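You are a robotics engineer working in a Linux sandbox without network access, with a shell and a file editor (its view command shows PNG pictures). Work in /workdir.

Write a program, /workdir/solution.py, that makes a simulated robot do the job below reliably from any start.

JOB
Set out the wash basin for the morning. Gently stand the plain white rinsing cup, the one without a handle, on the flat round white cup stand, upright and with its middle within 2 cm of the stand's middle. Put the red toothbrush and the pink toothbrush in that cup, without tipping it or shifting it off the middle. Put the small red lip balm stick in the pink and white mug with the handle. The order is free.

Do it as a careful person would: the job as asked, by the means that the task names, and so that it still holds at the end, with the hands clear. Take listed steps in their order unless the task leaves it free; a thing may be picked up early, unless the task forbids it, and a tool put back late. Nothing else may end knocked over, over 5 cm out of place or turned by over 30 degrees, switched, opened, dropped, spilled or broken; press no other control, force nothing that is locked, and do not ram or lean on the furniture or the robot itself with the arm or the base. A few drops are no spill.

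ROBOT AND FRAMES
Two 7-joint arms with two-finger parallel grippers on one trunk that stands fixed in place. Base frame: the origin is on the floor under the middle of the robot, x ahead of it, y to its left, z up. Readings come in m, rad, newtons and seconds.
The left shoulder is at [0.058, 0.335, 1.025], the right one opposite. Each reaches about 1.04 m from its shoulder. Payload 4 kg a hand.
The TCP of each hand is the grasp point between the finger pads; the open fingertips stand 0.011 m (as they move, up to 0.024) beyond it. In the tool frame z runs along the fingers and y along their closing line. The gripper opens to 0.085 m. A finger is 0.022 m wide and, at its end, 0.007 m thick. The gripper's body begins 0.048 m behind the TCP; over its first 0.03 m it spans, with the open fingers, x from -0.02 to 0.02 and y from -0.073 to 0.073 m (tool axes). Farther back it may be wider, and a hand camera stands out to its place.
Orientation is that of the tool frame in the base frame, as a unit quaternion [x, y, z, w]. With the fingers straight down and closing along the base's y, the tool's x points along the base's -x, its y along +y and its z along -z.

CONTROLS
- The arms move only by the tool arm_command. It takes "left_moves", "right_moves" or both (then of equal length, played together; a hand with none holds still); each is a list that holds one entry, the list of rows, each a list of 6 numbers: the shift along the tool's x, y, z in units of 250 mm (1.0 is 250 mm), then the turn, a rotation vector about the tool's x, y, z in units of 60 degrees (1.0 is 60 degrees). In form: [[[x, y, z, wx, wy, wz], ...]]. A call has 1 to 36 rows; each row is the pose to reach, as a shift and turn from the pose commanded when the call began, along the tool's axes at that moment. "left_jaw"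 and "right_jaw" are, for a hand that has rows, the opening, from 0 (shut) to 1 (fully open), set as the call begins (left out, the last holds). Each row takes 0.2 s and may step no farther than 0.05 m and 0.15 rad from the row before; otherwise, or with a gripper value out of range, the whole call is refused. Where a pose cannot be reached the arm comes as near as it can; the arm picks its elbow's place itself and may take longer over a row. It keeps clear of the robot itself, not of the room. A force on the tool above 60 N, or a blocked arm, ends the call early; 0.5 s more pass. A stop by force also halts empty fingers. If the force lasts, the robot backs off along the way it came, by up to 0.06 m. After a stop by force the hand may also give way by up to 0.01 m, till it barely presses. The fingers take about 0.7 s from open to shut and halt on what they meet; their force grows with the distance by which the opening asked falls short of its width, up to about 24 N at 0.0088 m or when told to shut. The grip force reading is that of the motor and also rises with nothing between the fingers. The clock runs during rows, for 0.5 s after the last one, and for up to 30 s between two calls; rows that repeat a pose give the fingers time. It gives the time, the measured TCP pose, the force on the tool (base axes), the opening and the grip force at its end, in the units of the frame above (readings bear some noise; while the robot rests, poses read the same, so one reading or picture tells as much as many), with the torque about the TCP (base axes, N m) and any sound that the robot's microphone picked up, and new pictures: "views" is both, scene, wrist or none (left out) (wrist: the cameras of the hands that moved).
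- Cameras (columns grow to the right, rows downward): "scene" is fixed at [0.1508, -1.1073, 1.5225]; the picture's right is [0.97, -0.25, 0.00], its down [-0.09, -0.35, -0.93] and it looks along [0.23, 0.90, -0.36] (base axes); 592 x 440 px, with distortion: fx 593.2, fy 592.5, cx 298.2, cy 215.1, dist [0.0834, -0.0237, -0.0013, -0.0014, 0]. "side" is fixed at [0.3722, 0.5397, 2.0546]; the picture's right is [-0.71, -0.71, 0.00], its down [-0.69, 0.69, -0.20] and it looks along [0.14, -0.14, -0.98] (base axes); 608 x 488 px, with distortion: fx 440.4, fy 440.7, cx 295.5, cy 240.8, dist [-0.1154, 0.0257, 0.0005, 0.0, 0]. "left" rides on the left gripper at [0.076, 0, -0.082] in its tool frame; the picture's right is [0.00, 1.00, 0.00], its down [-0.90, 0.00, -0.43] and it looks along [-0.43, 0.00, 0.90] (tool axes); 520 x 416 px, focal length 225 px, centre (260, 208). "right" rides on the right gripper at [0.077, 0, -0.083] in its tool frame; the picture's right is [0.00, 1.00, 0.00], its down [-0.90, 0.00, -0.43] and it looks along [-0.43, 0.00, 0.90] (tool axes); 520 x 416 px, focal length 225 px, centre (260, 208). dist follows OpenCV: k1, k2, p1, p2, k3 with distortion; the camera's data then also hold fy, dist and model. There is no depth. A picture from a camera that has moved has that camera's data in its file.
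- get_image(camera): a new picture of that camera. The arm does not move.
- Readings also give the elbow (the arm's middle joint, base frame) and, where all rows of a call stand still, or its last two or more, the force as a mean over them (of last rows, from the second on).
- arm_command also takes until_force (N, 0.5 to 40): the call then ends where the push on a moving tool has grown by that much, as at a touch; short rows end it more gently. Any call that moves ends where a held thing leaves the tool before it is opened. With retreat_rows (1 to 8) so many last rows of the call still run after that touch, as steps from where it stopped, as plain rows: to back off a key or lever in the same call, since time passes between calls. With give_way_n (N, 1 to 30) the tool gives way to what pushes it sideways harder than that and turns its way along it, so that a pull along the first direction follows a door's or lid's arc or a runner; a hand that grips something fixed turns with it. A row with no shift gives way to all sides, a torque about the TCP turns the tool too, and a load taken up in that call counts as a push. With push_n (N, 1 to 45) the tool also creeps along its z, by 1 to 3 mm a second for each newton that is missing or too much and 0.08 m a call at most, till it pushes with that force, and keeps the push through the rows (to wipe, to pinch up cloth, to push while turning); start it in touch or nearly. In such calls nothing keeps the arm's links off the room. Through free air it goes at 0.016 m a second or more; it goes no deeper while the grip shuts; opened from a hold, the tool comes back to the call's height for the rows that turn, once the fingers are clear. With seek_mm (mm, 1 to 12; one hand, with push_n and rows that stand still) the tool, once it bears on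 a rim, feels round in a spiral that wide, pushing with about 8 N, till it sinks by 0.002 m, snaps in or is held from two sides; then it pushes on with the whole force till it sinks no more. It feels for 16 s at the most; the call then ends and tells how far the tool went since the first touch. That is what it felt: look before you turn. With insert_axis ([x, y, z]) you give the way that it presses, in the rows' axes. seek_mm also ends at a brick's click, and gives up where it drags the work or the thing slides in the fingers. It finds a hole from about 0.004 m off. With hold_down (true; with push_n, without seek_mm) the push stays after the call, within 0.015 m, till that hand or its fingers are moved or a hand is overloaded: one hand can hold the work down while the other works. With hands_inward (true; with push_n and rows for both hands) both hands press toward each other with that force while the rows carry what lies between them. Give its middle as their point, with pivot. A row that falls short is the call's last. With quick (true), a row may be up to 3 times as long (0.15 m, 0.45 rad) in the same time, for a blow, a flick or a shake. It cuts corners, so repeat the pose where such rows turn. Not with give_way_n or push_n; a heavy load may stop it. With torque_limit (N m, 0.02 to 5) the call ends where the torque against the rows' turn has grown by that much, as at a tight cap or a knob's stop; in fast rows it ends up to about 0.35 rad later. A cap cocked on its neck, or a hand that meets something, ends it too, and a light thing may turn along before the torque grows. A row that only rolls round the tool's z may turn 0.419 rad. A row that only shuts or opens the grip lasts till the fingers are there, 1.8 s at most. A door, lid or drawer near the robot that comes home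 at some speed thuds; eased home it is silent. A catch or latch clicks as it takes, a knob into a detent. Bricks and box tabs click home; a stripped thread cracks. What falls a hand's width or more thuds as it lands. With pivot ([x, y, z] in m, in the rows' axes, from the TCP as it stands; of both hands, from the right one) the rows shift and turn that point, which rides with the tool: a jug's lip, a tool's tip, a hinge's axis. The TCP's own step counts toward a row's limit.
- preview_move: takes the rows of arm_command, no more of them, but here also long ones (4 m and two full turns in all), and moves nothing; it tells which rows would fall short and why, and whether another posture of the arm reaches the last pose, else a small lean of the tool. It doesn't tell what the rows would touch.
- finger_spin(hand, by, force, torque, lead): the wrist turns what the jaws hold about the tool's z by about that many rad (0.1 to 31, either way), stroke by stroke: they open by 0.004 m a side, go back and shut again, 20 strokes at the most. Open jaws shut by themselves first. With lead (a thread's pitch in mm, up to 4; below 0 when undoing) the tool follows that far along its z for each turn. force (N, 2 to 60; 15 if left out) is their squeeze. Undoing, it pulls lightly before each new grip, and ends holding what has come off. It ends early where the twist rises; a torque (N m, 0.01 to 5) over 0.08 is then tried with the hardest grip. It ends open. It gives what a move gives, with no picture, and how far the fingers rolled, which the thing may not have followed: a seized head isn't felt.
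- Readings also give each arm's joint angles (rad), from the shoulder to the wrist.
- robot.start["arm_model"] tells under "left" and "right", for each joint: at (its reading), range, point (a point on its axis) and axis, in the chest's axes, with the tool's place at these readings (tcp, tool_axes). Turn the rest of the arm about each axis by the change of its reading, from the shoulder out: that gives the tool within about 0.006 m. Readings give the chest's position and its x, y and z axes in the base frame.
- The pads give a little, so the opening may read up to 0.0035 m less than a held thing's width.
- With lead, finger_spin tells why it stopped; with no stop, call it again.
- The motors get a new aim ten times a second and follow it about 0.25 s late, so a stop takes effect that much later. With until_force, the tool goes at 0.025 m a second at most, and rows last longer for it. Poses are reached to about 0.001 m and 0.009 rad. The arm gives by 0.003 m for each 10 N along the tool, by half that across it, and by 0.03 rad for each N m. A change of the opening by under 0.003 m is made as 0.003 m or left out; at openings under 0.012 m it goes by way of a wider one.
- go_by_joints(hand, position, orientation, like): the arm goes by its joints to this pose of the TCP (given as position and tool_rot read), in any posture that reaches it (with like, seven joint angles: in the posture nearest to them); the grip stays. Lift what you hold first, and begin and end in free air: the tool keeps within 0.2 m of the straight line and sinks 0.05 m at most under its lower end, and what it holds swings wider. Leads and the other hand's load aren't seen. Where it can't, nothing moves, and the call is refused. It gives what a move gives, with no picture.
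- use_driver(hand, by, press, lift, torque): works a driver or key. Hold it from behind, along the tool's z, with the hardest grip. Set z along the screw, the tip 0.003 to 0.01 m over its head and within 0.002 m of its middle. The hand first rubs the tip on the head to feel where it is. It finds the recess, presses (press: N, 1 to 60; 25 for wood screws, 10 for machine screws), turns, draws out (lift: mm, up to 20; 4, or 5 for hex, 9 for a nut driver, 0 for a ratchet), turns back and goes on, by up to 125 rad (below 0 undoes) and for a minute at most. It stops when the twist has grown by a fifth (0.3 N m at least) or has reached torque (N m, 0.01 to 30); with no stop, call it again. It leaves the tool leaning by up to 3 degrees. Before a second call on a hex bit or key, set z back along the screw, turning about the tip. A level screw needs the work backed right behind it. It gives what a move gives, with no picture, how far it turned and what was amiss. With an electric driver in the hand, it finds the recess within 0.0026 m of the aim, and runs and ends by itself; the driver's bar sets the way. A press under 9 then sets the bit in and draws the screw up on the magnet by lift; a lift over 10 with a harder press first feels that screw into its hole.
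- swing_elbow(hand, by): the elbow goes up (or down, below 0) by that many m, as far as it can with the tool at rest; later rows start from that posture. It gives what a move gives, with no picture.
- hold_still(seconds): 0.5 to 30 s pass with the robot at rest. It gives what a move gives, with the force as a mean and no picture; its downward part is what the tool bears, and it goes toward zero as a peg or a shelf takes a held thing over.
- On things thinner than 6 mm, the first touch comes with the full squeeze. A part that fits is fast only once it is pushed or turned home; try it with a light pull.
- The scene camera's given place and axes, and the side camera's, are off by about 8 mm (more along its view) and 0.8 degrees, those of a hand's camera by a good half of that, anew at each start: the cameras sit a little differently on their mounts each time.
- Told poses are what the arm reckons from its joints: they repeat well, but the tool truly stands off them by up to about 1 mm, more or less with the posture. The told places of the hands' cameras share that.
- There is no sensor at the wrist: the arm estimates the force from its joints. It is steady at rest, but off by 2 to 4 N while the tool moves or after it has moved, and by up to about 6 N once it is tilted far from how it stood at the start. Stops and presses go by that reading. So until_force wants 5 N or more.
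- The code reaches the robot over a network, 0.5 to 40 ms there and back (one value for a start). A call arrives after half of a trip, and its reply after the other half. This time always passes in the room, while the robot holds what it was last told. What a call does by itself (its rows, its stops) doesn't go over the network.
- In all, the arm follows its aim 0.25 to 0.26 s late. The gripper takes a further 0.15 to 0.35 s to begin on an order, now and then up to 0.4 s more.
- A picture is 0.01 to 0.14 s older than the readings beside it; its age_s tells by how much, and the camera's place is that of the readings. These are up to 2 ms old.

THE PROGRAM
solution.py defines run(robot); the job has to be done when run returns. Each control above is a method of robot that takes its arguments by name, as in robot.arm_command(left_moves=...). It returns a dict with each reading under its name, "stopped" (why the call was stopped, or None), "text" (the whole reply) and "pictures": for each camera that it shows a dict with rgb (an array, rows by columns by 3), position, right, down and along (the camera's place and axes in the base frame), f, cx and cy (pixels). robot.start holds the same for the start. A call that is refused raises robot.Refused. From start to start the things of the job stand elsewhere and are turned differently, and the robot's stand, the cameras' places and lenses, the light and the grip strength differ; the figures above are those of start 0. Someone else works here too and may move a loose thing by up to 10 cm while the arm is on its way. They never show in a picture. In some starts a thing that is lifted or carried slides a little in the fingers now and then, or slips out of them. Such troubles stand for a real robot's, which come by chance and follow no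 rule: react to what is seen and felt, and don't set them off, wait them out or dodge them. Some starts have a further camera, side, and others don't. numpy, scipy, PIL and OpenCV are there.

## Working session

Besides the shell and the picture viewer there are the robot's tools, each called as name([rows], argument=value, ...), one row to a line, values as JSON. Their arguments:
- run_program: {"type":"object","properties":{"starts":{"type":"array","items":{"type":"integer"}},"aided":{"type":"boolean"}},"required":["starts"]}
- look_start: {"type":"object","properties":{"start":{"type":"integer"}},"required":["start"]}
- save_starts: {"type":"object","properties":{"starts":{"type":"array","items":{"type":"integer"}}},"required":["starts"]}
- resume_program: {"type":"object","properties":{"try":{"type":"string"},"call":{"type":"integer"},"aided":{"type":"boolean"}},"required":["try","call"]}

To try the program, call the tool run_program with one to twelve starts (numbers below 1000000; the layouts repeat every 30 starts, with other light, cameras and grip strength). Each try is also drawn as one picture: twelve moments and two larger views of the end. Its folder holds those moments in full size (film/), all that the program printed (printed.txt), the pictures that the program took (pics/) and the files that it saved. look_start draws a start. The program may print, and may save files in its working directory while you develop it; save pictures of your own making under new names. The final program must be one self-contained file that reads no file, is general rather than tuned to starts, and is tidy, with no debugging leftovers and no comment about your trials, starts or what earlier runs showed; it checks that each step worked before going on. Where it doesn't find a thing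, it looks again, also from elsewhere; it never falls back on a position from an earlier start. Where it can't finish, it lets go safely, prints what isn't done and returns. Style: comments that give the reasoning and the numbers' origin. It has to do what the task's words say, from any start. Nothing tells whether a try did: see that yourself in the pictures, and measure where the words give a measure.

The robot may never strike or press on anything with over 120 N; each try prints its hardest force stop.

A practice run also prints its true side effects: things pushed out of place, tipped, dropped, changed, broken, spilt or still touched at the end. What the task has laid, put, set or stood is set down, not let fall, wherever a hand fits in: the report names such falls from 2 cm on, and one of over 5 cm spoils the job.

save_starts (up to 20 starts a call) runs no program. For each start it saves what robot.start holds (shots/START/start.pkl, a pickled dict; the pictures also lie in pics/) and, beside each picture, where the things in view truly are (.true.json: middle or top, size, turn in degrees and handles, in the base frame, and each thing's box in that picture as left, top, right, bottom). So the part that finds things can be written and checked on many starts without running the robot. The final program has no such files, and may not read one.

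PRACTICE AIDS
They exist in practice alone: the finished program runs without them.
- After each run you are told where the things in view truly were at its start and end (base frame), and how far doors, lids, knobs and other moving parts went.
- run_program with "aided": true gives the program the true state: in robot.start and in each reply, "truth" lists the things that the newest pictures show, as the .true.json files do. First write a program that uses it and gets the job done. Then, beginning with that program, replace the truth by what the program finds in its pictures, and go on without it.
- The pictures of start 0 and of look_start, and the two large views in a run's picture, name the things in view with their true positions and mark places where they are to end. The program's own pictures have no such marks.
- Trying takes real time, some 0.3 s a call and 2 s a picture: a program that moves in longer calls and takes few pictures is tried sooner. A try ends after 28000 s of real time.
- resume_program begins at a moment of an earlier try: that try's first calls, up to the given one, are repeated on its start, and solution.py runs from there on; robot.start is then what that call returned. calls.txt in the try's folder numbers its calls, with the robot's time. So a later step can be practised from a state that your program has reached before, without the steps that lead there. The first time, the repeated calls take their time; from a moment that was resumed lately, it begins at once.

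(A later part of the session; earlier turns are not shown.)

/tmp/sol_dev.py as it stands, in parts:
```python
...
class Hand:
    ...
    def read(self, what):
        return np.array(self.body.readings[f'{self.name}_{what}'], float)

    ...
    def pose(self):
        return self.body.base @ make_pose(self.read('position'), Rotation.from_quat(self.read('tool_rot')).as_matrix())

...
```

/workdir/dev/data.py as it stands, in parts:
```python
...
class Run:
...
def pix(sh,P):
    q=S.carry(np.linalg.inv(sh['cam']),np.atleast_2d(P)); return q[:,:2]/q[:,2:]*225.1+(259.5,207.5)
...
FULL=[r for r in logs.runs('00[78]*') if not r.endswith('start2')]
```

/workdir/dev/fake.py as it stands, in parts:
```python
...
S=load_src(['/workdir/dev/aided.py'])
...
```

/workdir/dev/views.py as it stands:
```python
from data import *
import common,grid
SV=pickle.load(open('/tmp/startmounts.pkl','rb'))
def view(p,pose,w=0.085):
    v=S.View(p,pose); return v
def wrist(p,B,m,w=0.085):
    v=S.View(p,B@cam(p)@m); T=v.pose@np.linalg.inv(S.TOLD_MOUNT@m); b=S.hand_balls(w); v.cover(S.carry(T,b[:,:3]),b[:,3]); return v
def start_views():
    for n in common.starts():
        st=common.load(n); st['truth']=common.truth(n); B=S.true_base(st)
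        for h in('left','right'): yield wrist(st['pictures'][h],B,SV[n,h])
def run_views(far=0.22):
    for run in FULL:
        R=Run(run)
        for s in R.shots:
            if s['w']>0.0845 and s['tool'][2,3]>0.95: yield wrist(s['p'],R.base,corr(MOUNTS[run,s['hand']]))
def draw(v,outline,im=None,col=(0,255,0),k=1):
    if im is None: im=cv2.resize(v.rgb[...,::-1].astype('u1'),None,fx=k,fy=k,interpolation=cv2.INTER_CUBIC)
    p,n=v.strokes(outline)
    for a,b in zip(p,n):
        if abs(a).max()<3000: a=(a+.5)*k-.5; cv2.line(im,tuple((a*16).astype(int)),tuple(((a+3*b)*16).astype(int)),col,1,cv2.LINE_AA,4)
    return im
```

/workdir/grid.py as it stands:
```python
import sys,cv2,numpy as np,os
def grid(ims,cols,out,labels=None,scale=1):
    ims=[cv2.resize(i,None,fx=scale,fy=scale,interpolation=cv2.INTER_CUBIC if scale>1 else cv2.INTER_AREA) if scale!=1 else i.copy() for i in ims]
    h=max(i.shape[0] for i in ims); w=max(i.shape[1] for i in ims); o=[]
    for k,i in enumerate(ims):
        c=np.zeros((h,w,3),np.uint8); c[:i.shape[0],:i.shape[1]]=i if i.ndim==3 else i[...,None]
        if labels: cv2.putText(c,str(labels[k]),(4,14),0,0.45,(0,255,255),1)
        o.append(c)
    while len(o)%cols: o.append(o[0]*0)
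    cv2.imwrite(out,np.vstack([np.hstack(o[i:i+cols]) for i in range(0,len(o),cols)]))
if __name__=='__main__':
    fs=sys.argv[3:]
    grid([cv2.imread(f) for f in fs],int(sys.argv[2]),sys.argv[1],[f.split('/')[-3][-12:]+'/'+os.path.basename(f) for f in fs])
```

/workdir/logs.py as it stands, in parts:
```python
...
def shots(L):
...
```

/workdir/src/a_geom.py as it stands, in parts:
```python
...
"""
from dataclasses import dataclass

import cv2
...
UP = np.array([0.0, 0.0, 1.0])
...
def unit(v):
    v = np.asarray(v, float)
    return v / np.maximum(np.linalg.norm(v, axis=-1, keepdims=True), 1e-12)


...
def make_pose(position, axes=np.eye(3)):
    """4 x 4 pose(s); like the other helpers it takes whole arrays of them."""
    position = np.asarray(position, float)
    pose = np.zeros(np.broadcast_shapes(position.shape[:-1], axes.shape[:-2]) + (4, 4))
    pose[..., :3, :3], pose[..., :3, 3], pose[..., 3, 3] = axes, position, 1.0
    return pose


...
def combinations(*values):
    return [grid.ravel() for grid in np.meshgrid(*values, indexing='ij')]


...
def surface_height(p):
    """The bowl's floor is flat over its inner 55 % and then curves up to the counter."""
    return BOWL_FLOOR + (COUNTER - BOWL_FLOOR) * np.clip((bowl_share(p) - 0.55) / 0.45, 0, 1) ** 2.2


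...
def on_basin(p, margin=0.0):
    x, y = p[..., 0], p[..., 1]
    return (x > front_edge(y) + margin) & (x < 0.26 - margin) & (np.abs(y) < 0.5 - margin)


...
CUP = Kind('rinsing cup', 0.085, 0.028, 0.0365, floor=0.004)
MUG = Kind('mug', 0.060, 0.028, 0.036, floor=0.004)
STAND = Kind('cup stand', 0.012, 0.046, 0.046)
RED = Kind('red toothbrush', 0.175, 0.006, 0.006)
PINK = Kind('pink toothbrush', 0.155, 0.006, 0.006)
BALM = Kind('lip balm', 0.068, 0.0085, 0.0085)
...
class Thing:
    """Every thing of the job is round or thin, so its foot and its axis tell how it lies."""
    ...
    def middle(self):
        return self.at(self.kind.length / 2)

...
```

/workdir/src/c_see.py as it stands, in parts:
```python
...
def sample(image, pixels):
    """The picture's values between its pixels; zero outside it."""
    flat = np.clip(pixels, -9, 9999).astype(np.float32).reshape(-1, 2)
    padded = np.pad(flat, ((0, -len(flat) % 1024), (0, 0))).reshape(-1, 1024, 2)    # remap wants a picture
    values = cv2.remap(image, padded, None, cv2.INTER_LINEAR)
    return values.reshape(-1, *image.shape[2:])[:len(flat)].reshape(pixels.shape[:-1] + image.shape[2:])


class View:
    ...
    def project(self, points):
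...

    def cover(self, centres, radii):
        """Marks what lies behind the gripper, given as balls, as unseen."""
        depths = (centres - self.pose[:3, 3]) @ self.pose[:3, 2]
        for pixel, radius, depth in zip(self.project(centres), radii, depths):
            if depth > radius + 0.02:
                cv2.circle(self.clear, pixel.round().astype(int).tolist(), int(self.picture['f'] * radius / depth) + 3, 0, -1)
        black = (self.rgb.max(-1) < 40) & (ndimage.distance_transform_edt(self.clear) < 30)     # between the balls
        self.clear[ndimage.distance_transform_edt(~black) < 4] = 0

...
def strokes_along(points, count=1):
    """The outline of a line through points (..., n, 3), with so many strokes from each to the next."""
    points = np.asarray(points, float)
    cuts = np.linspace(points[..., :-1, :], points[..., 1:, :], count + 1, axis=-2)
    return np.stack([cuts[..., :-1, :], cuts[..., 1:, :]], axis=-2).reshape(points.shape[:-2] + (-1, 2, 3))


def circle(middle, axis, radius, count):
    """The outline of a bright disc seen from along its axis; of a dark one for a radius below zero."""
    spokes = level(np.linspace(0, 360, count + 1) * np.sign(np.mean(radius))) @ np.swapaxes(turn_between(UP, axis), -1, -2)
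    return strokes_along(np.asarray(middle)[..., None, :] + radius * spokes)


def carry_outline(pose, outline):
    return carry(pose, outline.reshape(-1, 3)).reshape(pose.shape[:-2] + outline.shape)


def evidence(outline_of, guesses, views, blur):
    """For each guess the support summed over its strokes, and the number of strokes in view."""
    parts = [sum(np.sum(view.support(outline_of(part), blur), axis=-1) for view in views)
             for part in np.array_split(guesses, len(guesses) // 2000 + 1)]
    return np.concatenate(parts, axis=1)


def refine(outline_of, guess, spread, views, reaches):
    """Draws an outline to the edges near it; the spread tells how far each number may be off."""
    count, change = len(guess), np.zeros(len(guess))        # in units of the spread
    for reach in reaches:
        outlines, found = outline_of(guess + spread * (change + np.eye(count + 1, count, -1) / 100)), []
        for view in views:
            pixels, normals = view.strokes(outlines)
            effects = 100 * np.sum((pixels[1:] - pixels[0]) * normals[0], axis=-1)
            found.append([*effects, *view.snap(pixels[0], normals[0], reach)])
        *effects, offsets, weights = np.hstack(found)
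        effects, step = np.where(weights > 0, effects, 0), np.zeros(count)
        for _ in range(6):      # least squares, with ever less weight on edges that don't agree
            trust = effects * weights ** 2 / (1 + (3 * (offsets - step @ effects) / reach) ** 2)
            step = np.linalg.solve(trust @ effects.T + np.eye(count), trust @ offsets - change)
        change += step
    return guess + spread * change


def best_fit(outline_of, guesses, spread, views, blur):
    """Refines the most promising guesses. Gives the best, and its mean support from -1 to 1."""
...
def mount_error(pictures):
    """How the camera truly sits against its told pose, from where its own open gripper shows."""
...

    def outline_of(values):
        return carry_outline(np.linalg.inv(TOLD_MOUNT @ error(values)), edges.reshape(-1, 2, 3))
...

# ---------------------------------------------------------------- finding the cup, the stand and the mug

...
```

```bash
cd /workdir && cat > /tmp/a.py <<'E'
import sys; sys.path.insert(0,'/workdir/dev')
from data import *
import grid
ims=[];lab=[]
def chroma(rgb):
    L=np.log(rgb.astype('f4')+10); a=L[...,0]-L[...,1]; b=L[...,2]-L[...,1]
    g=L[...,1]>np.log(60); return a-np.median(a[g]),b-np.median(b[g])
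for run in (FULL[0],FULL[2],FULL[3],FULL[6]):
    R=Run(run); row=[]
    for k in (2,13,14,15,18,24,25,26,30,33):
        s=R.shots[k]; a,b=chroma(s['p']['rgb']); 
        if run==FULL[3]: print(k,s['i'],s['w'])
    for k in (2,14,24,25,32):
        s=R.shots[k]; a,b=chroma(s['p']['rgb'])
        ims+= [np.vstack([s['p']['rgb'][:300,100:420,::-1]])]; row+=[cv2.applyColorMap(np.clip(a*200,0,255).astype('u1'),cv2.COLORMAP_TURBO)[:300,100:420]]
    ims+=row
grid.grid(ims[:20],5,'v/a.png')
E
python3 /tmp/a.py
```

```text
2 16 0.0853
13 42 0.0504
14 44 0.0405
15 47 0.0132
18 53 0.0132
24 69 0.0239
25 72 0.0099
26 74 0.0099
30 84 0.0239
33 95 0.0853
```

View /workdir/v/a.png

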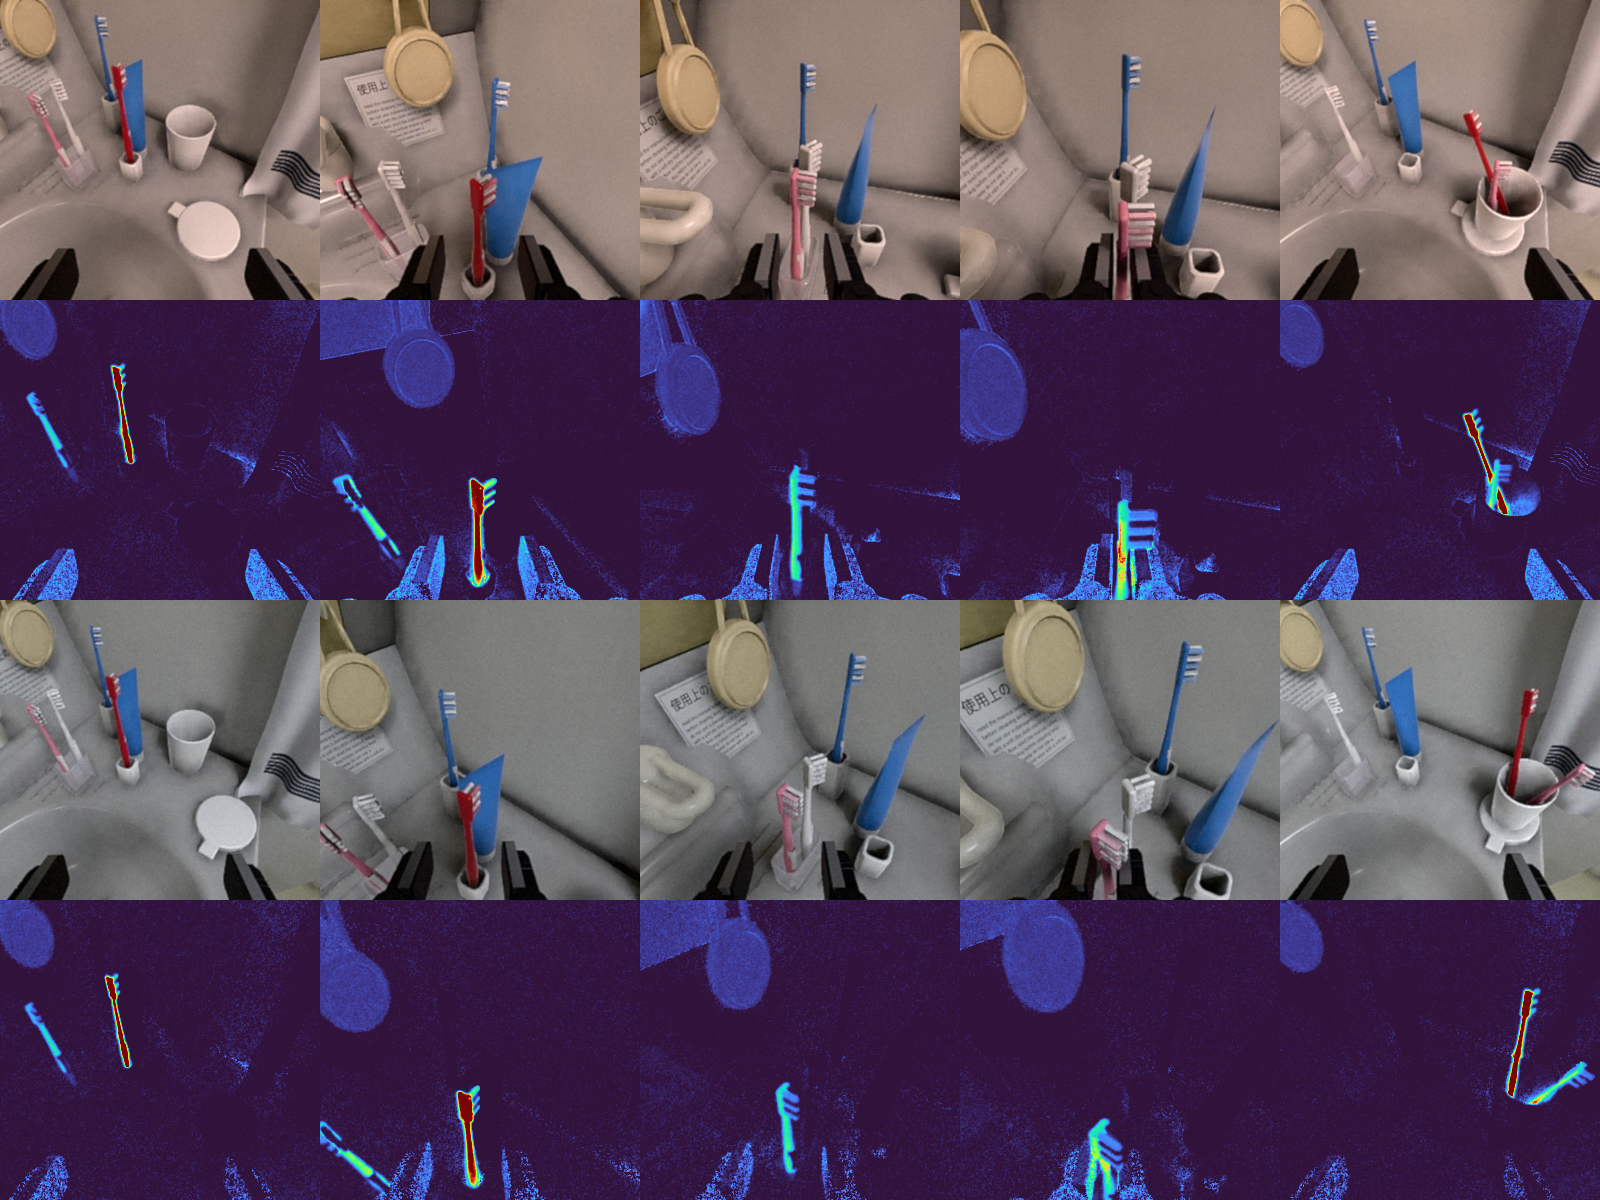

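```bash
cd /workdir && cat > /tmp/a.py <<'E'
import sys; sys.path.insert(0,'/workdir/dev')
from data import *
import grid
ims=[];lab=[]
def chroma(rgb):
    L=np.log(rgb.astype('f4')+10); a=L[...,0]-L[...,1]; b=L[...,2]-L[...,1]
    g=L[...,1]>np.log(60); return a-np.median(a[g]),b-np.median(b[g])
for run in (FULL[0],FULL[2],FULL[3],FULL[6]):
    R=Run(run); H=[s for s in R.shots if s['w']<0.02]
    for s in (H[1],H[2],H[6],H[7],H[11]):
        a,b=chroma(s['p']['rgb']); g=(255*(s['p']['rgb'][...,::-1]/255.)**0.6).astype('u1')
        ims+=[g[170:390,220:300],cv2.applyColorMap(np.clip(a*200,0,255).astype('u1'),cv2.COLORMAP_TURBO)[170:390,220:300]]; lab+=[s['i'],s['w']]
grid.grid(ims,10,'v/a.png',lab,scale=1.9)
E
python3 /tmp/a.py
```

```text
(no output)
```

View /workdir/v/a.png

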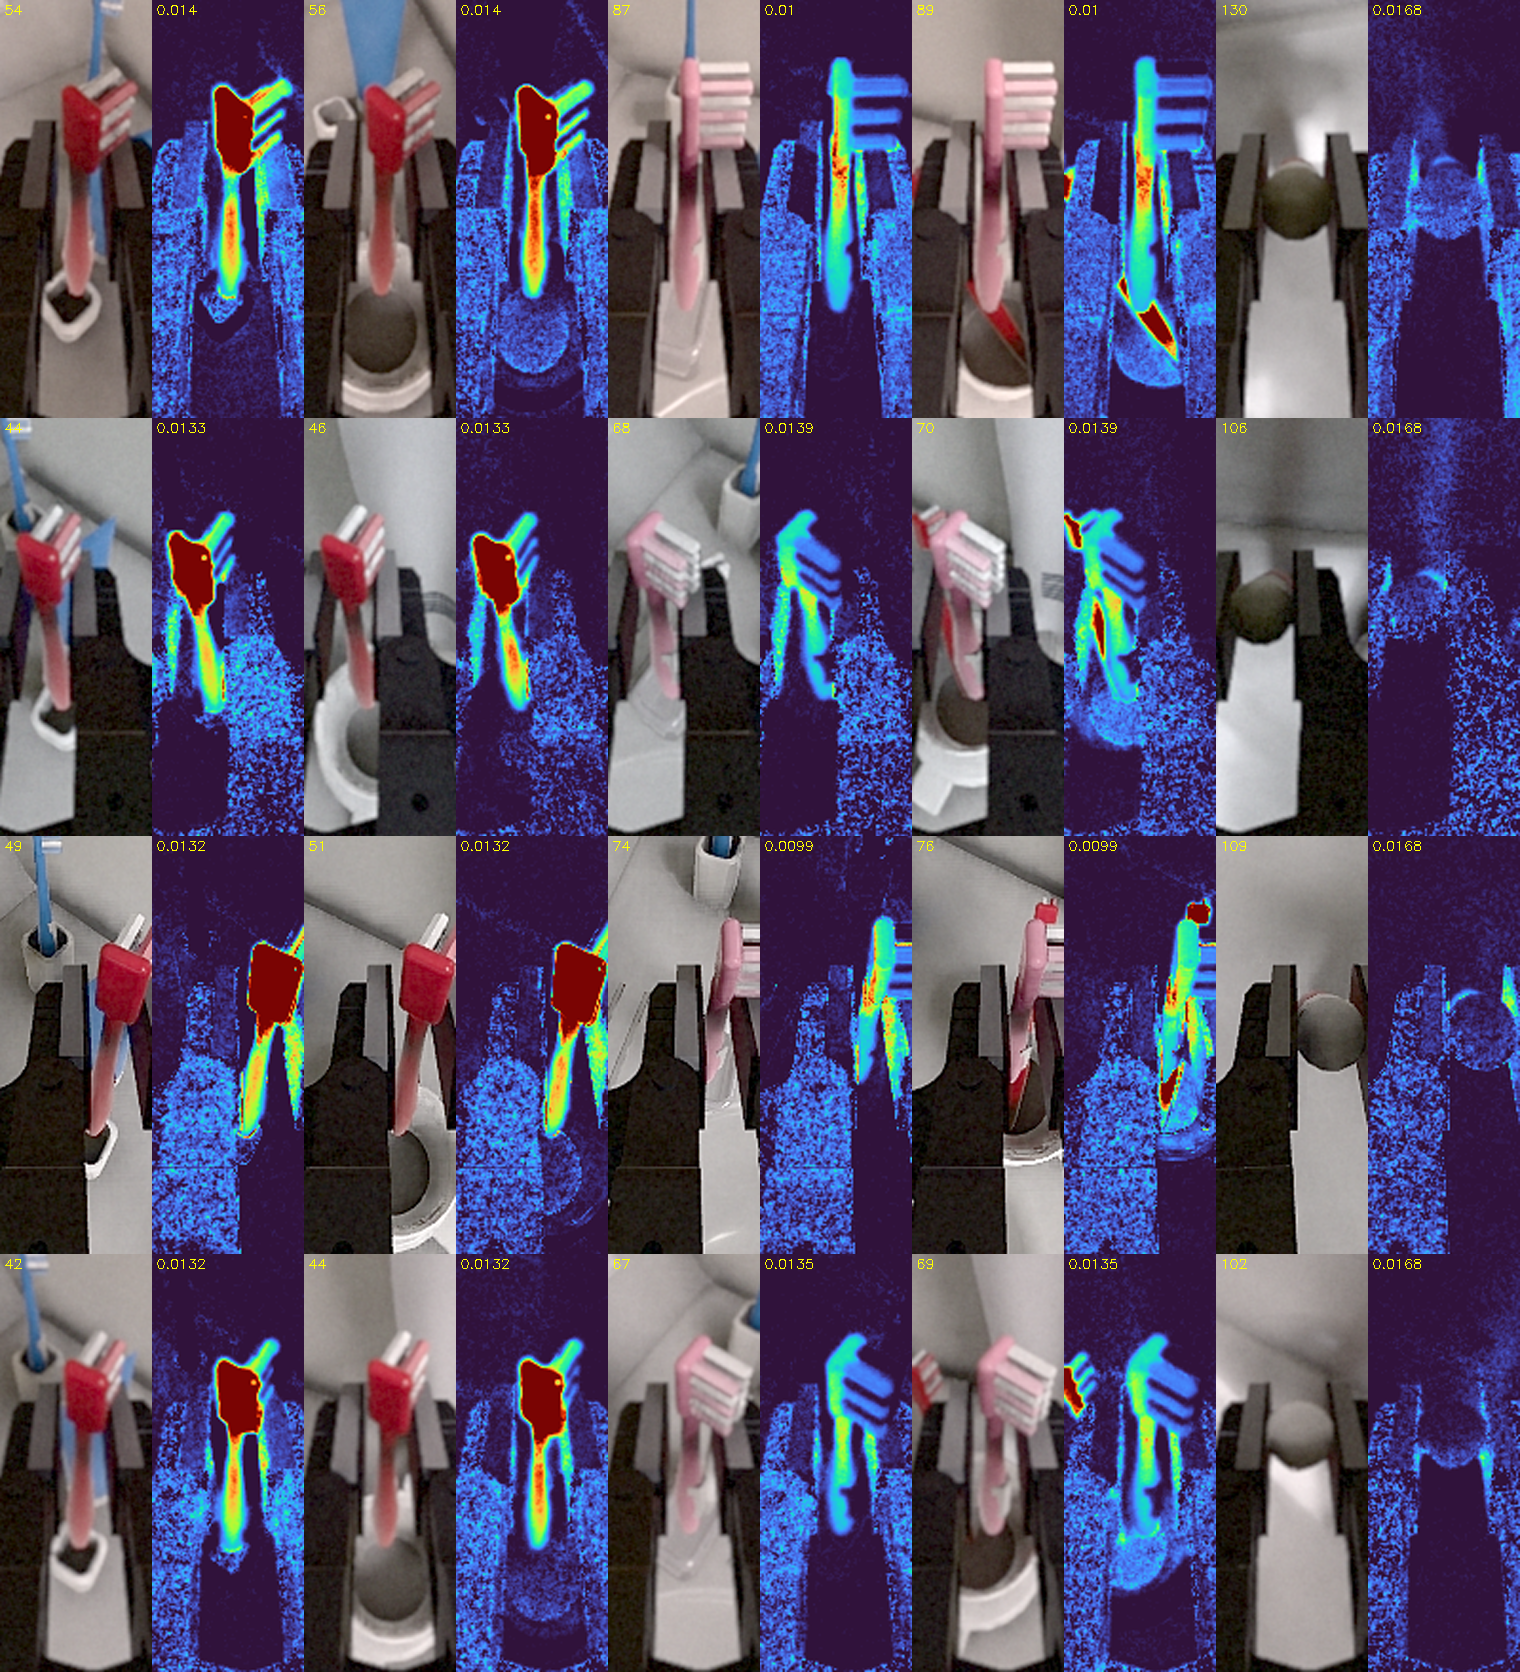

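```bash
cd /workdir && cat > /tmp/a.py <<'E'
import sys; sys.path.insert(0,'/workdir/dev')
from data import *
import grid
def chroma(rgb,c=20):
    rgb=cv2.GaussianBlur(rgb.astype('f4'),(0,0),0.6); g=rgb[...,1]>60
    rgb=rgb*120/np.median(rgb[g],0); L=np.log(rgb+c); return L[...,0]-L[...,1],L[...,2]-L[...,1],np.median(rgb[g],0)
ims=[]
for run in FULL:
    R=Run(run); im=np.full((130,330,3),255,'u1'); o=[]
    def put(s,P,col,name):
        a,b,_=chroma(s['p']['rgb']); u=pix(s,P).round().astype(int); A=[];B=[]
        for x,y in u:
            w=a[y-3:y+4,x-4:x+5]
            if w.size: j=np.unravel_index(w.argmax(),w.shape); A.append(w[j]); B.append(b[y-3:y+4,x-4:x+5][j])
        o.append('%s %.2f %.2f %.2f b%.2f'%(name,*np.percentile(A,[10,50,90]),np.median(B)))
    z=np.linspace(0.85,0.945,20)[:,None]*S.UP
    put(R.shots[1],z+(0.079,-0.353,0),0,'R'); put(R.shots[1],z+(0.141,-0.282,0),0,'P')
    H=[s for s in R.shots if s['w']<0.02]
    for s,n in((H[1],'Rh'),(H[6],'Ph')): put(s,s['tool'][:3,3]+0.01*s['tool'][:3,2]-np.linspace(0.03,0.1,20)[:,None]*S.UP,0,n)
    s=[s for s in R.shots if s['tool'][1,3]>0][1]; put(s,s['things'][S.BALM][0]-np.linspace(0.005,0.028,8)[:,None]*S.UP,0,'B')
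    put(R.shots[0],np.c_[np.full(5,0.28),np.linspace(-.41,-.38,5),np.full(5,.948)],0,'sp')
    s=[s for s in R.shots if s['tool'][1,3]>0][0]; put(s,np.c_[np.linspace(-.01,.05,8),np.full(8,0.02),np.full(8,.643)],0,'st')
    print(R.name[-2:],' | '.join(o))
E
python3 /tmp/a.py;  grep -h "in hand" runs/008_start3[268]/debug.txt | awk 'NR%5==2' | cut -c1-90
```

```text
10 R 1.21 1.45 1.46 b0.40 | P 0.35 0.39 0.41 b0.16 | Rh 0.75 0.83 0.85 b0.07 | Ph 0.33 0.40 0.53 b0.16 | B 1.46 1.48 1.48 b0.29 | sp 0.06 0.07 0.07 b-0.19 | st 0.23 0.25 0.27 b-0.05
t3 R 1.10 1.37 1.50 b0.40 | P 0.34 0.38 0.40 b0.15 | Rh 0.67 0.76 0.80 b0.05 | Ph 0.32 0.34 0.40 b0.13 | B 1.38 1.38 1.38 b0.23 | sp 0.06 0.06 0.06 b-0.18 | st 0.21 0.24 0.24 b-0.08
t4 R 1.19 1.44 1.54 b0.40 | P 0.34 0.40 0.41 b0.16 | Rh 0.68 0.72 0.74 b0.08 | Ph 0.33 0.35 0.42 b0.13 | B 1.54 1.55 1.55 b0.31 | sp 0.07 0.07 0.07 b-0.19 | st 0.22 0.24 0.26 b-0.03
32 R 1.42 1.43 1.50 b0.32 | P 0.36 0.41 0.45 b0.17 | Rh 0.71 0.73 0.75 b0.06 | Ph 0.40 0.42 0.46 b0.17 | B 1.43 1.44 1.44 b0.26 | sp 0.07 0.08 0.08 b-0.18 | st 0.22 0.25 0.25 b-0.04
36 R 1.16 1.36 1.44 b0.34 | P 0.34 0.38 0.41 b0.16 | Rh 0.69 0.78 0.81 b0.07 | Ph 0.25 0.26 0.29 b0.10 | B 0.87 1.01 1.01 b0.10 | sp 0.06 0.06 0.07 b-0.18 | st 0.21 0.23 0.25 b-0.03
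37 R 1.36 1.41 1.43 b0.39 | P 0.34 0.41 0.43 b0.17 | Rh 0.73 0.82 0.87 b0.09 | Ph 0.34 0.35 0.43 b0.14 | B 0.35 0.80 0.99 b0.07 | sp 0.06 0.06 0.06 b-0.19 | st 0.19 0.20 0.21 b-0.03
38 R 1.12 1.38 1.46 b0.42 | P 0.32 0.40 0.41 b0.16 | Rh 0.71 0.80 0.86 b0.07 | Ph 0.34 0.34 0.44 b0.15 | B 1.51 1.56 1.59 b0.32 | sp 0.07 0.07 0.07 b-0.18 | st 0.23 0.26 0.27 b-0.04
39 R 1.12 1.41 1.43 b0.42 | P 0.33 0.40 0.41 b0.17 | Rh 0.62 0.73 0.76 b0.07 | Ph 0.31 0.34 0.39 b0.14 | B 0.07 0.18 0.18 b-0.00 | sp 0.07 0.07 0.07 b-0.18 | st 0.21 0.23 0.23 b-0.03
41 R 1.39 1.54 1.57 b0.40 | P 0.39 0.42 0.43 b0.18 | Rh 0.74 0.81 0.86 b0.09 | Ph 0.37 0.43 0.54 b0.18 | B 0.40 0.77 0.90 b0.06 | sp 0.06 0.07 0.07 b-0.06 | st 0.21 0.22 0.23 b-0.04
44 R 1.32 1.39 1.44 b0.29 | P 0.34 0.40 0.41 b0.16 | Rh 0.64 0.77 0.85 b0.05 | Ph 0.30 0.30 0.33 b0.13 | B 1.40 1.41 1.42 b0.23 | sp 0.07 0.07 0.07 b-0.19 | st 0.20 0.21 0.22 b-0.04
50 R 1.37 1.45 1.54 b0.32 | P 0.36 0.40 0.41 b0.16 | Rh 0.59 0.68 0.71 b0.05 | Ph 0.33 0.36 0.43 b0.13 | B 1.41 1.42 1.42 b0.25 | sp 0.06 0.06 0.06 b-0.18 | st 0.19 0.20 0.21 b-0.05
    in hand: middle off [-0.0002 -0.0001 -0.0008] tilt 1 0 w 0.0708 clock 38.1
    in hand: middle off [-0.0009 -0.0016  0.0009] tilt 0 0 w 0.0132 clock 68.6
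    in hand: middle off [-0.0036 -0.0027  0.001 ] tilt 4 0 w 0.0099 clock 107.5
    in hand: middle off [0.0001 0.0004 0.0002] tilt 1 0 w 0.0168 clock 159.7
    in hand: middle off [ 0.0011  0.0005 -0.0004] tilt 0 0 w 0.0715 clock 34.6
    in hand: middle off [-0.0003 -0.0007  0.0004] tilt 0 0 w 0.0135 clock 63.5
    in hand: middle off [-0.0054 -0.0375 -0.068 ] tilt 6 0 w 0.0156 clock 99.9
    in hand: middle off [-0.0001  0.     -0.    ] tilt 0 0 w 0.0169 clock 157.5
    in hand: middle off [-0.0008 -0.0008 -0.0001] tilt 1 0 w 0.0703 clock 24.4
    in hand: middle off [-0.0015 -0.0013  0.0009] tilt 0 0 w 0.0132 clock 56.4
    in hand: middle off [-0.0039 -0.0022  0.0007] tilt 1 0 w 0.0135 clock 93.9
    in hand: middle off [0.     0.0003 0.    ] tilt 0 0 w 0.0168 clock 149.9
```

```bash
cd /workdir && python3 - <<'E'
s=open('src/c_see.py').read()
a=s.index('# ---------------------------------------------------------------- finding the cup, the stand')
s=s[:a]+'''# ---------------------------------------------------------------- finding the things

def thing_outline(kind):
    """In axes with the origin at the thing's top, z along it and x towards the camera."""
    radius, length = kind.top_radius, kind.length

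    def sides(*stations, count):
        right = np.array([(0, half_width, -depth) for depth, half_width in stations])
        return np.concatenate([strokes_along(right[::-1], count), strokes_along(right * (1, -1, 1), count)])

    def across(x, depth, half_width, count):        # bright above; below, for a half width under zero
        return strokes_along([(x, -half_width, -depth), (x, half_width, -depth)], count)
    if kind in (RED, PINK):
        # Head, neck and handle. The foot is often hidden, so the top end counts for more.
        return np.concatenate([sides((0.003, 0.005), (0.028, 0.005), (0.035, 0.003), (0.065, 0.0035), (0.1, 0.0055),
                                     (length - 0.004, 0.005), count=3),
                               across(-0.002, 0.001, -0.003, 8), across(0.002, length - 0.001, 0.002, 4)])
    rim = circle((0, 0, 0), UP, radius, 16 if kind is BALM else 36)
    if kind is BALM:
        # The white cap is 22 mm long; the red body is dark in blue light.
        return np.concatenate([rim[4:12], sides((0, radius), (0.02, radius), count=3), across(radius, 0.022, 0.005, 6),
                               sides((0.024, -radius), (length, -radius), count=6)[:, ::-1][:, ::-1],
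                               across(radius, length, -0.005, 4)])
    if kind is STAND:
        return rim
    inside = circle((0, 0, 0), UP, 0.003 - radius, 36)      # the shade within shows behind the rim's near half
    return np.concatenate([rim, inside[inside[:, :, 0].sum(1) > 0]])


def outline_maker(kind):
    """The outline for values that hold the middle of the thing's top and its axis."""
    strokes = thing_outline(kind)

    def outline_of(values, view):
        top, axis = values[..., :3], unit(values[..., 3:])
        right = unit(np.cross(axis, view.pose[:3, 3] - top))
        return carry_outline(make_pose(top, np.stack([np.cross(right, axis), right, axis], -1)), strokes)
    return outline_of


def fit_thing(kind, views, tops, axes, spread):
    """The thing at or near one of these guesses, and its support."""
    views = [view.tinted(kind) if kind in (RED, PINK) else view for view in views]
    guesses = np.concatenate(np.broadcast_arrays(tops, axes), axis=-1)
    values, support = best_fit(outline_maker(kind), guesses, np.array(spread), views, 2.5)
    axis = unit(values[3:])
    return Thing(kind, values[:3] - kind.length * axis, axis), support


LOOSE = (0.005, 0.005, 0.005, 0.1, 0.1, 0.1)        # for several views
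SLIDING = (0.005, 0.005, 1e-5, 1e-4, 1e-4, 1e-4)    # one view tells height and tilt poorly, so they are kept


def level_grid(reach, step):
    offsets = np.column_stack(combinations(*[np.arange(-reach, reach + step / 2, step)] * 2, 0))
    return offsets[np.linalg.norm(offsets, axis=1) <= reach]


def coloured_points(kind, views):
    """Points over the basin that have the kind's colour in every view that shows them, and in two at least."""
    views, points = [view.tinted(kind) for view in views], []
    for view in views:
        pixels = np.argwhere(view.light * view.clear > 0.6)[:, ::-1]
        rays = view.rays(pixels[::len(pixels) // 400 + 1])
        points.append(view.pose[:3, 3] + (np.arange(0.08, 0.65, 0.002)[:, None, None] * rays).reshape(-1, 3))
    points = np.vstack(points)
    points = points[on_basin(points, -0.08) & (points[:, 2] > surface_height(points) - 0.01) & (points[:, 2] < 1.02)]
    seen, coloured = np.sum([sample(np.dstack([view.clear, view.light * view.clear]), view.project(points)) > 0.5
                             for view in views], axis=0).T
    return points[(coloured >= 2) & (coloured >= 0.7 * seen)]


def search(kind, views, around):
    """The thing in any likely pose within 0.3 m of a place, and its support."""
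    chance = np.random.default_rng(0)
    if kind in (CUP, MUG, STAND):
        feet = around + level_grid(0.3, 0.004)
        feet = feet[on_basin(feet)]
        feet[:, 2] = surface_height(feet) + 0.005 * (kind is CUP)       # between counter and stand
        return fit_thing(kind, views, feet + kind.length * UP, UP, LOOSE)
    points = coloured_points(kind, views)
    points = points[np.linalg.norm((points - around)[:, :2], axis=1) < 0.3]
    if len(points) < 10:
        return None, 0.0
    first, second = points[chance.integers(len(points), size=(2, 6000))]
    if kind is BALM:        # a red point is taken for the middle of its body
        axes = unit(chance.normal(size=first.shape) + 9 * UP * (chance.random((len(first), 1)) < 0.3))
        tops = first + 0.045 * axes
    else:
        tops, axes = first, unit(first - second)
    head_up = axes[:, 2] > -0.6
    return fit_thing(kind, views, tops[head_up], axes[head_up], LOOSE)
'''
s=s.replace("count=6)[:, ::-1][:, ::-1]","count=6)")
s=s.replace('''    def cover(self''','''    def rays(self, pixels):
        picture = self.picture
        flat = (pixels + 0.5 - (picture['cx'], picture['cy'])) / picture['f']
        return unit(np.c_[flat, np.ones(len(flat))]) @ self.pose[:3, :3].T

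    def tinted(self, kind):
        """The same view with the kind's colour for brightness, from 0 to 1."""
        # The room is grey on the whole, which gives the white balance. Against green, red plastic
        # then has 0.7 to 1.5 more red (as a logarithm), pink 0.3 to 0.5 more red and 0.15 more blue.
        rgb = cv2.GaussianBlur(self.rgb, (0, 0), 0.6)
        red, green, blue = np.log(rgb * 120 / np.median(rgb[self.clear > 0], axis=0) + 20).transpose(2, 0, 1)
        redder, bluer = red - green, blue - green
        if kind in (RED, BALM):
            tint = (redder - 0.42) / 0.3
        else:
            tint = (np.minimum(redder, 4 * bluer - 0.6 * redder) - 0.1) / 0.2 * (ndimage.maximum_filter(redder, 5) < 0.9)
        view = copy.copy(self)
        view.light, view.slopes = np.clip(tint, 0, 1).astype(np.float32), {}
        return view

    def cover(self''')
s=s.replace("view.support(outline_of(part), blur)","view.support(outline_of(part, view), blur)")
s=s.replace('''        outlines, found = outline_of(guess + spread * (change + np.eye(count + 1, count, -1) / 100)), []
        for view in views:
            pixels, normals = view.strokes(outlines)''','''        trials, found = guess + spread * (change + np.eye(count + 1, count, -1) / 100), []
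        for view in views:
            pixels, normals = view.strokes(outline_of(trials, view))''')
s=s.replace("def outline_of(values):","def outline_of(values, view):")
open('src/c_see.py','w').write(s)
s=open('src/a_geom.py').read().replace("from dataclasses import dataclass\n","import copy\nfrom dataclasses import dataclass\n"); open('src/a_geom.py','w').write(s)
E
cat > dev/t_find.py <<'E'
import sys,time; sys.path.insert(0,'/workdir/dev')
from views import *
def mk(R):
    M={h:S.mount_error([R.start['pictures'][h]]+[s['p'] for s in R.shots if s['hand']==h][:3]) for h in('left','right')}
    return lambda s: wrist(s['p'],R.base,M[s['hand']],s['w'])
def show(t,tr,sup):
    if t is None: return 'none|'
    if tr is None: return 'no truth %s s%.2f|'%(t.middle.round(3),sup)
    return '%4.1f %4.1f %4.1f t%2.0f/%-2d s%.2f|'%(*((t.middle-tr[0])*1000),t.tilt,tr[1]['tilt'],sup)
RC,LC=np.array([0.03,-0.36,0]),np.array([0.07,0.37,0])
def groups(R):
    right=[s for s in R.shots if s['tool'][1,3]<0]; left=[s for s in R.shots if s['tool'][1,3]>0]
    return right[:3],right[-2:],left[:3],left[-2:]
if __name__=='__main__':
  ims=[]
  for run in FULL:
    R=Run(run); V=mk(R); o=[]; t0=time.process_time(); g=groups(R)
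    for gi,k in eval(sys.argv[1],S.__dict__):
        sv=g[gi]; vs=[V(s) for s in sv]; t,sup=S.search(k,vs,RC if gi<2 else LC); o.append(show(t,sv[-1]['things'].get(k),sup))
        if t:
            v=vs[-1]; im=draw(v,S.outline_maker(k)(np.r_[t.top,t.axis],v),k=2); u=v.project(t.middle)*2; ims.append(cv2.getRectSubPix(im,(190,260),tuple(map(float,u))))
    print(R.name[-2:],*o,round(time.process_time()-t0))
  grid.grid(ims[:32],8,'v/a.png')
E
python3 dev/t_find.py '[(0,RED),(0,PINK),(1,RED),(1,PINK)]'
```

```text
10 -0.9  5.9  1.4 t 1/0  s0.63|  2.5  1.7  0.7 t 2/0  s0.48|  0.5  3.0 -3.2 t31/31 s0.57|  6.5  0.8  1.8 t13/11 s0.38| 2
t3  0.3  2.2 -2.2 t 3/0  s0.61|  3.1  0.1  2.5 t 1/0  s0.49| -2.7  4.0  4.7 t33/31 s0.73|  4.7 -2.1  4.5 t 7/11 s0.57| 2
t4 -0.2  1.3  2.0 t 1/0  s0.63|  2.5 -0.7  4.6 t 2/0  s0.52|  0.7 -0.1  2.9 t11/14 s0.65| -0.4 -5.2 11.0 t14/11 s0.43| 2
32  0.4  3.3  1.4 t 1/0  s0.70| 10.5 -2.7  2.6 t 7/0  s0.55|  1.4 -2.6  1.0 t17/24 s0.75|  8.7 -7.2 -1.1 t14/28 s0.57| 2
36  5.4 -3.3  2.2 t 6/0  s0.65| 10.7 -3.1  4.4 t 8/0  s0.51|  0.4  1.1  0.7 t10/12 s0.69|  2.2 -2.7 -2.4 t 8/7  s0.48| 2
37  2.0  0.2  2.9 t 5/0  s0.70|  9.3 -2.9  2.0 t 7/0  s0.56| -0.0  1.0  0.6 t32/31 s0.64|  1.6 -0.8 -0.1 t15/12 s0.51| 2
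38  3.2  3.3  0.8 t 1/0  s0.63| 11.4 -1.4  4.4 t 8/0  s0.52|  2.9  2.8  2.5 t11/14 s0.72|  1.7 -7.8 -3.1 t10/11 s0.41| 2
39  1.0  3.2 -1.8 t 2/0  s0.63| 11.6 -3.5  4.6 t 8/0  s0.52|  0.5  1.8  0.9 t10/12 s0.71| -1.3 -6.0 11.7 t15/12 s0.50| 2
41 -0.9  3.2 -1.8 t 1/0  s0.67|  3.7  1.4  0.0 t 1/0  s0.52|  0.5  3.5  1.4 t28/31 s0.63|  4.8  0.7  5.6 t15/11 s0.42| 2
44  0.6  5.3  0.3 t 1/0  s0.69| 12.4 -1.9  2.1 t 7/0  s0.52| -0.5  2.2  0.1 t33/31 s0.75|  5.2  1.6 -0.2 t11/12 s0.50| 2
50  0.8  2.3 -3.0 t 3/0  s0.63| 13.6 -4.7  4.1 t11/0  s0.51|  2.8  1.5  1.0 t17/18 s0.62| -6.4 -19.9 -3.0 t12/13 s0.50| 2
```

View /workdir/v/a.png

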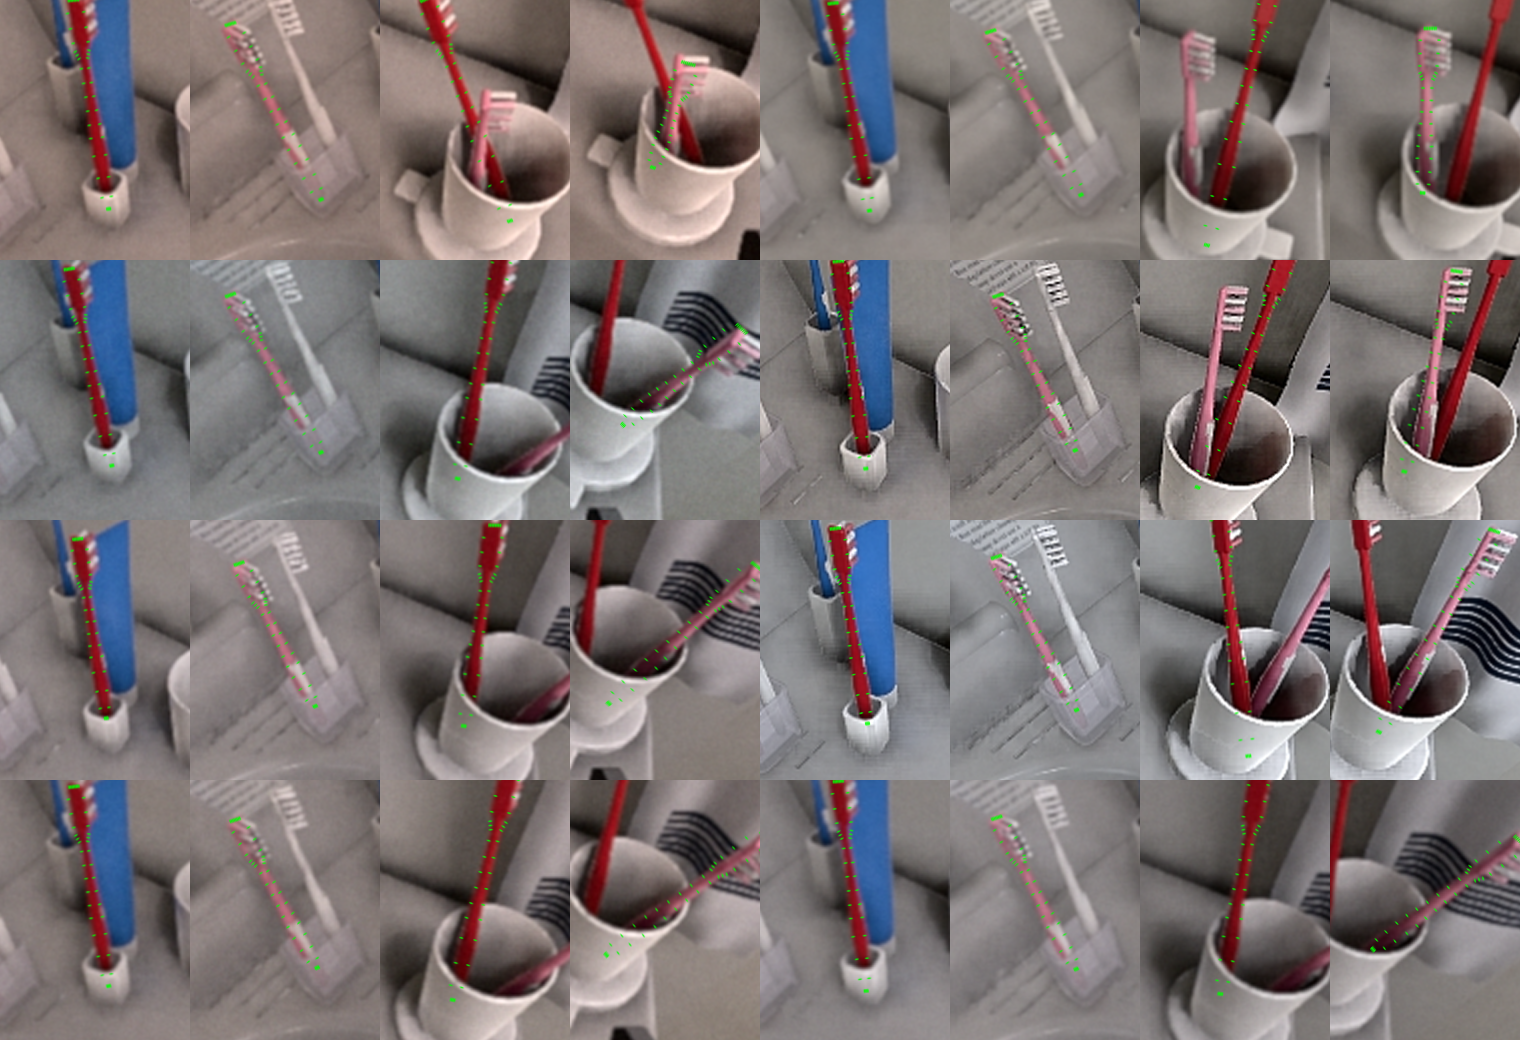

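```bash
cd /workdir && cat > /tmp/a.py <<'E'
import sys; sys.path.insert(0,'/workdir/dev')
from t_find import *
ims=[]
for run in (FULL[0],FULL[3],FULL[4],FULL[10]):
    R=Run(run); V=mk(R); g=groups(R)
    for s in g[0]+g[1][:1]:
        v=V(s); u=v.project(s['things'][S.PINK][0]); t=v.tinted(S.PINK)
        ims+=[cv2.getRectSubPix(i,(70,120),tuple(map(float,u))) for i in (v.rgb[...,::-1].astype('u1'),np.dstack([(t.light*255).astype('u1')]*3))]
grid.grid(ims,8,'v/a.png',scale=2.7)
E
python3 /tmp/a.py
```

```text
(no output)
```

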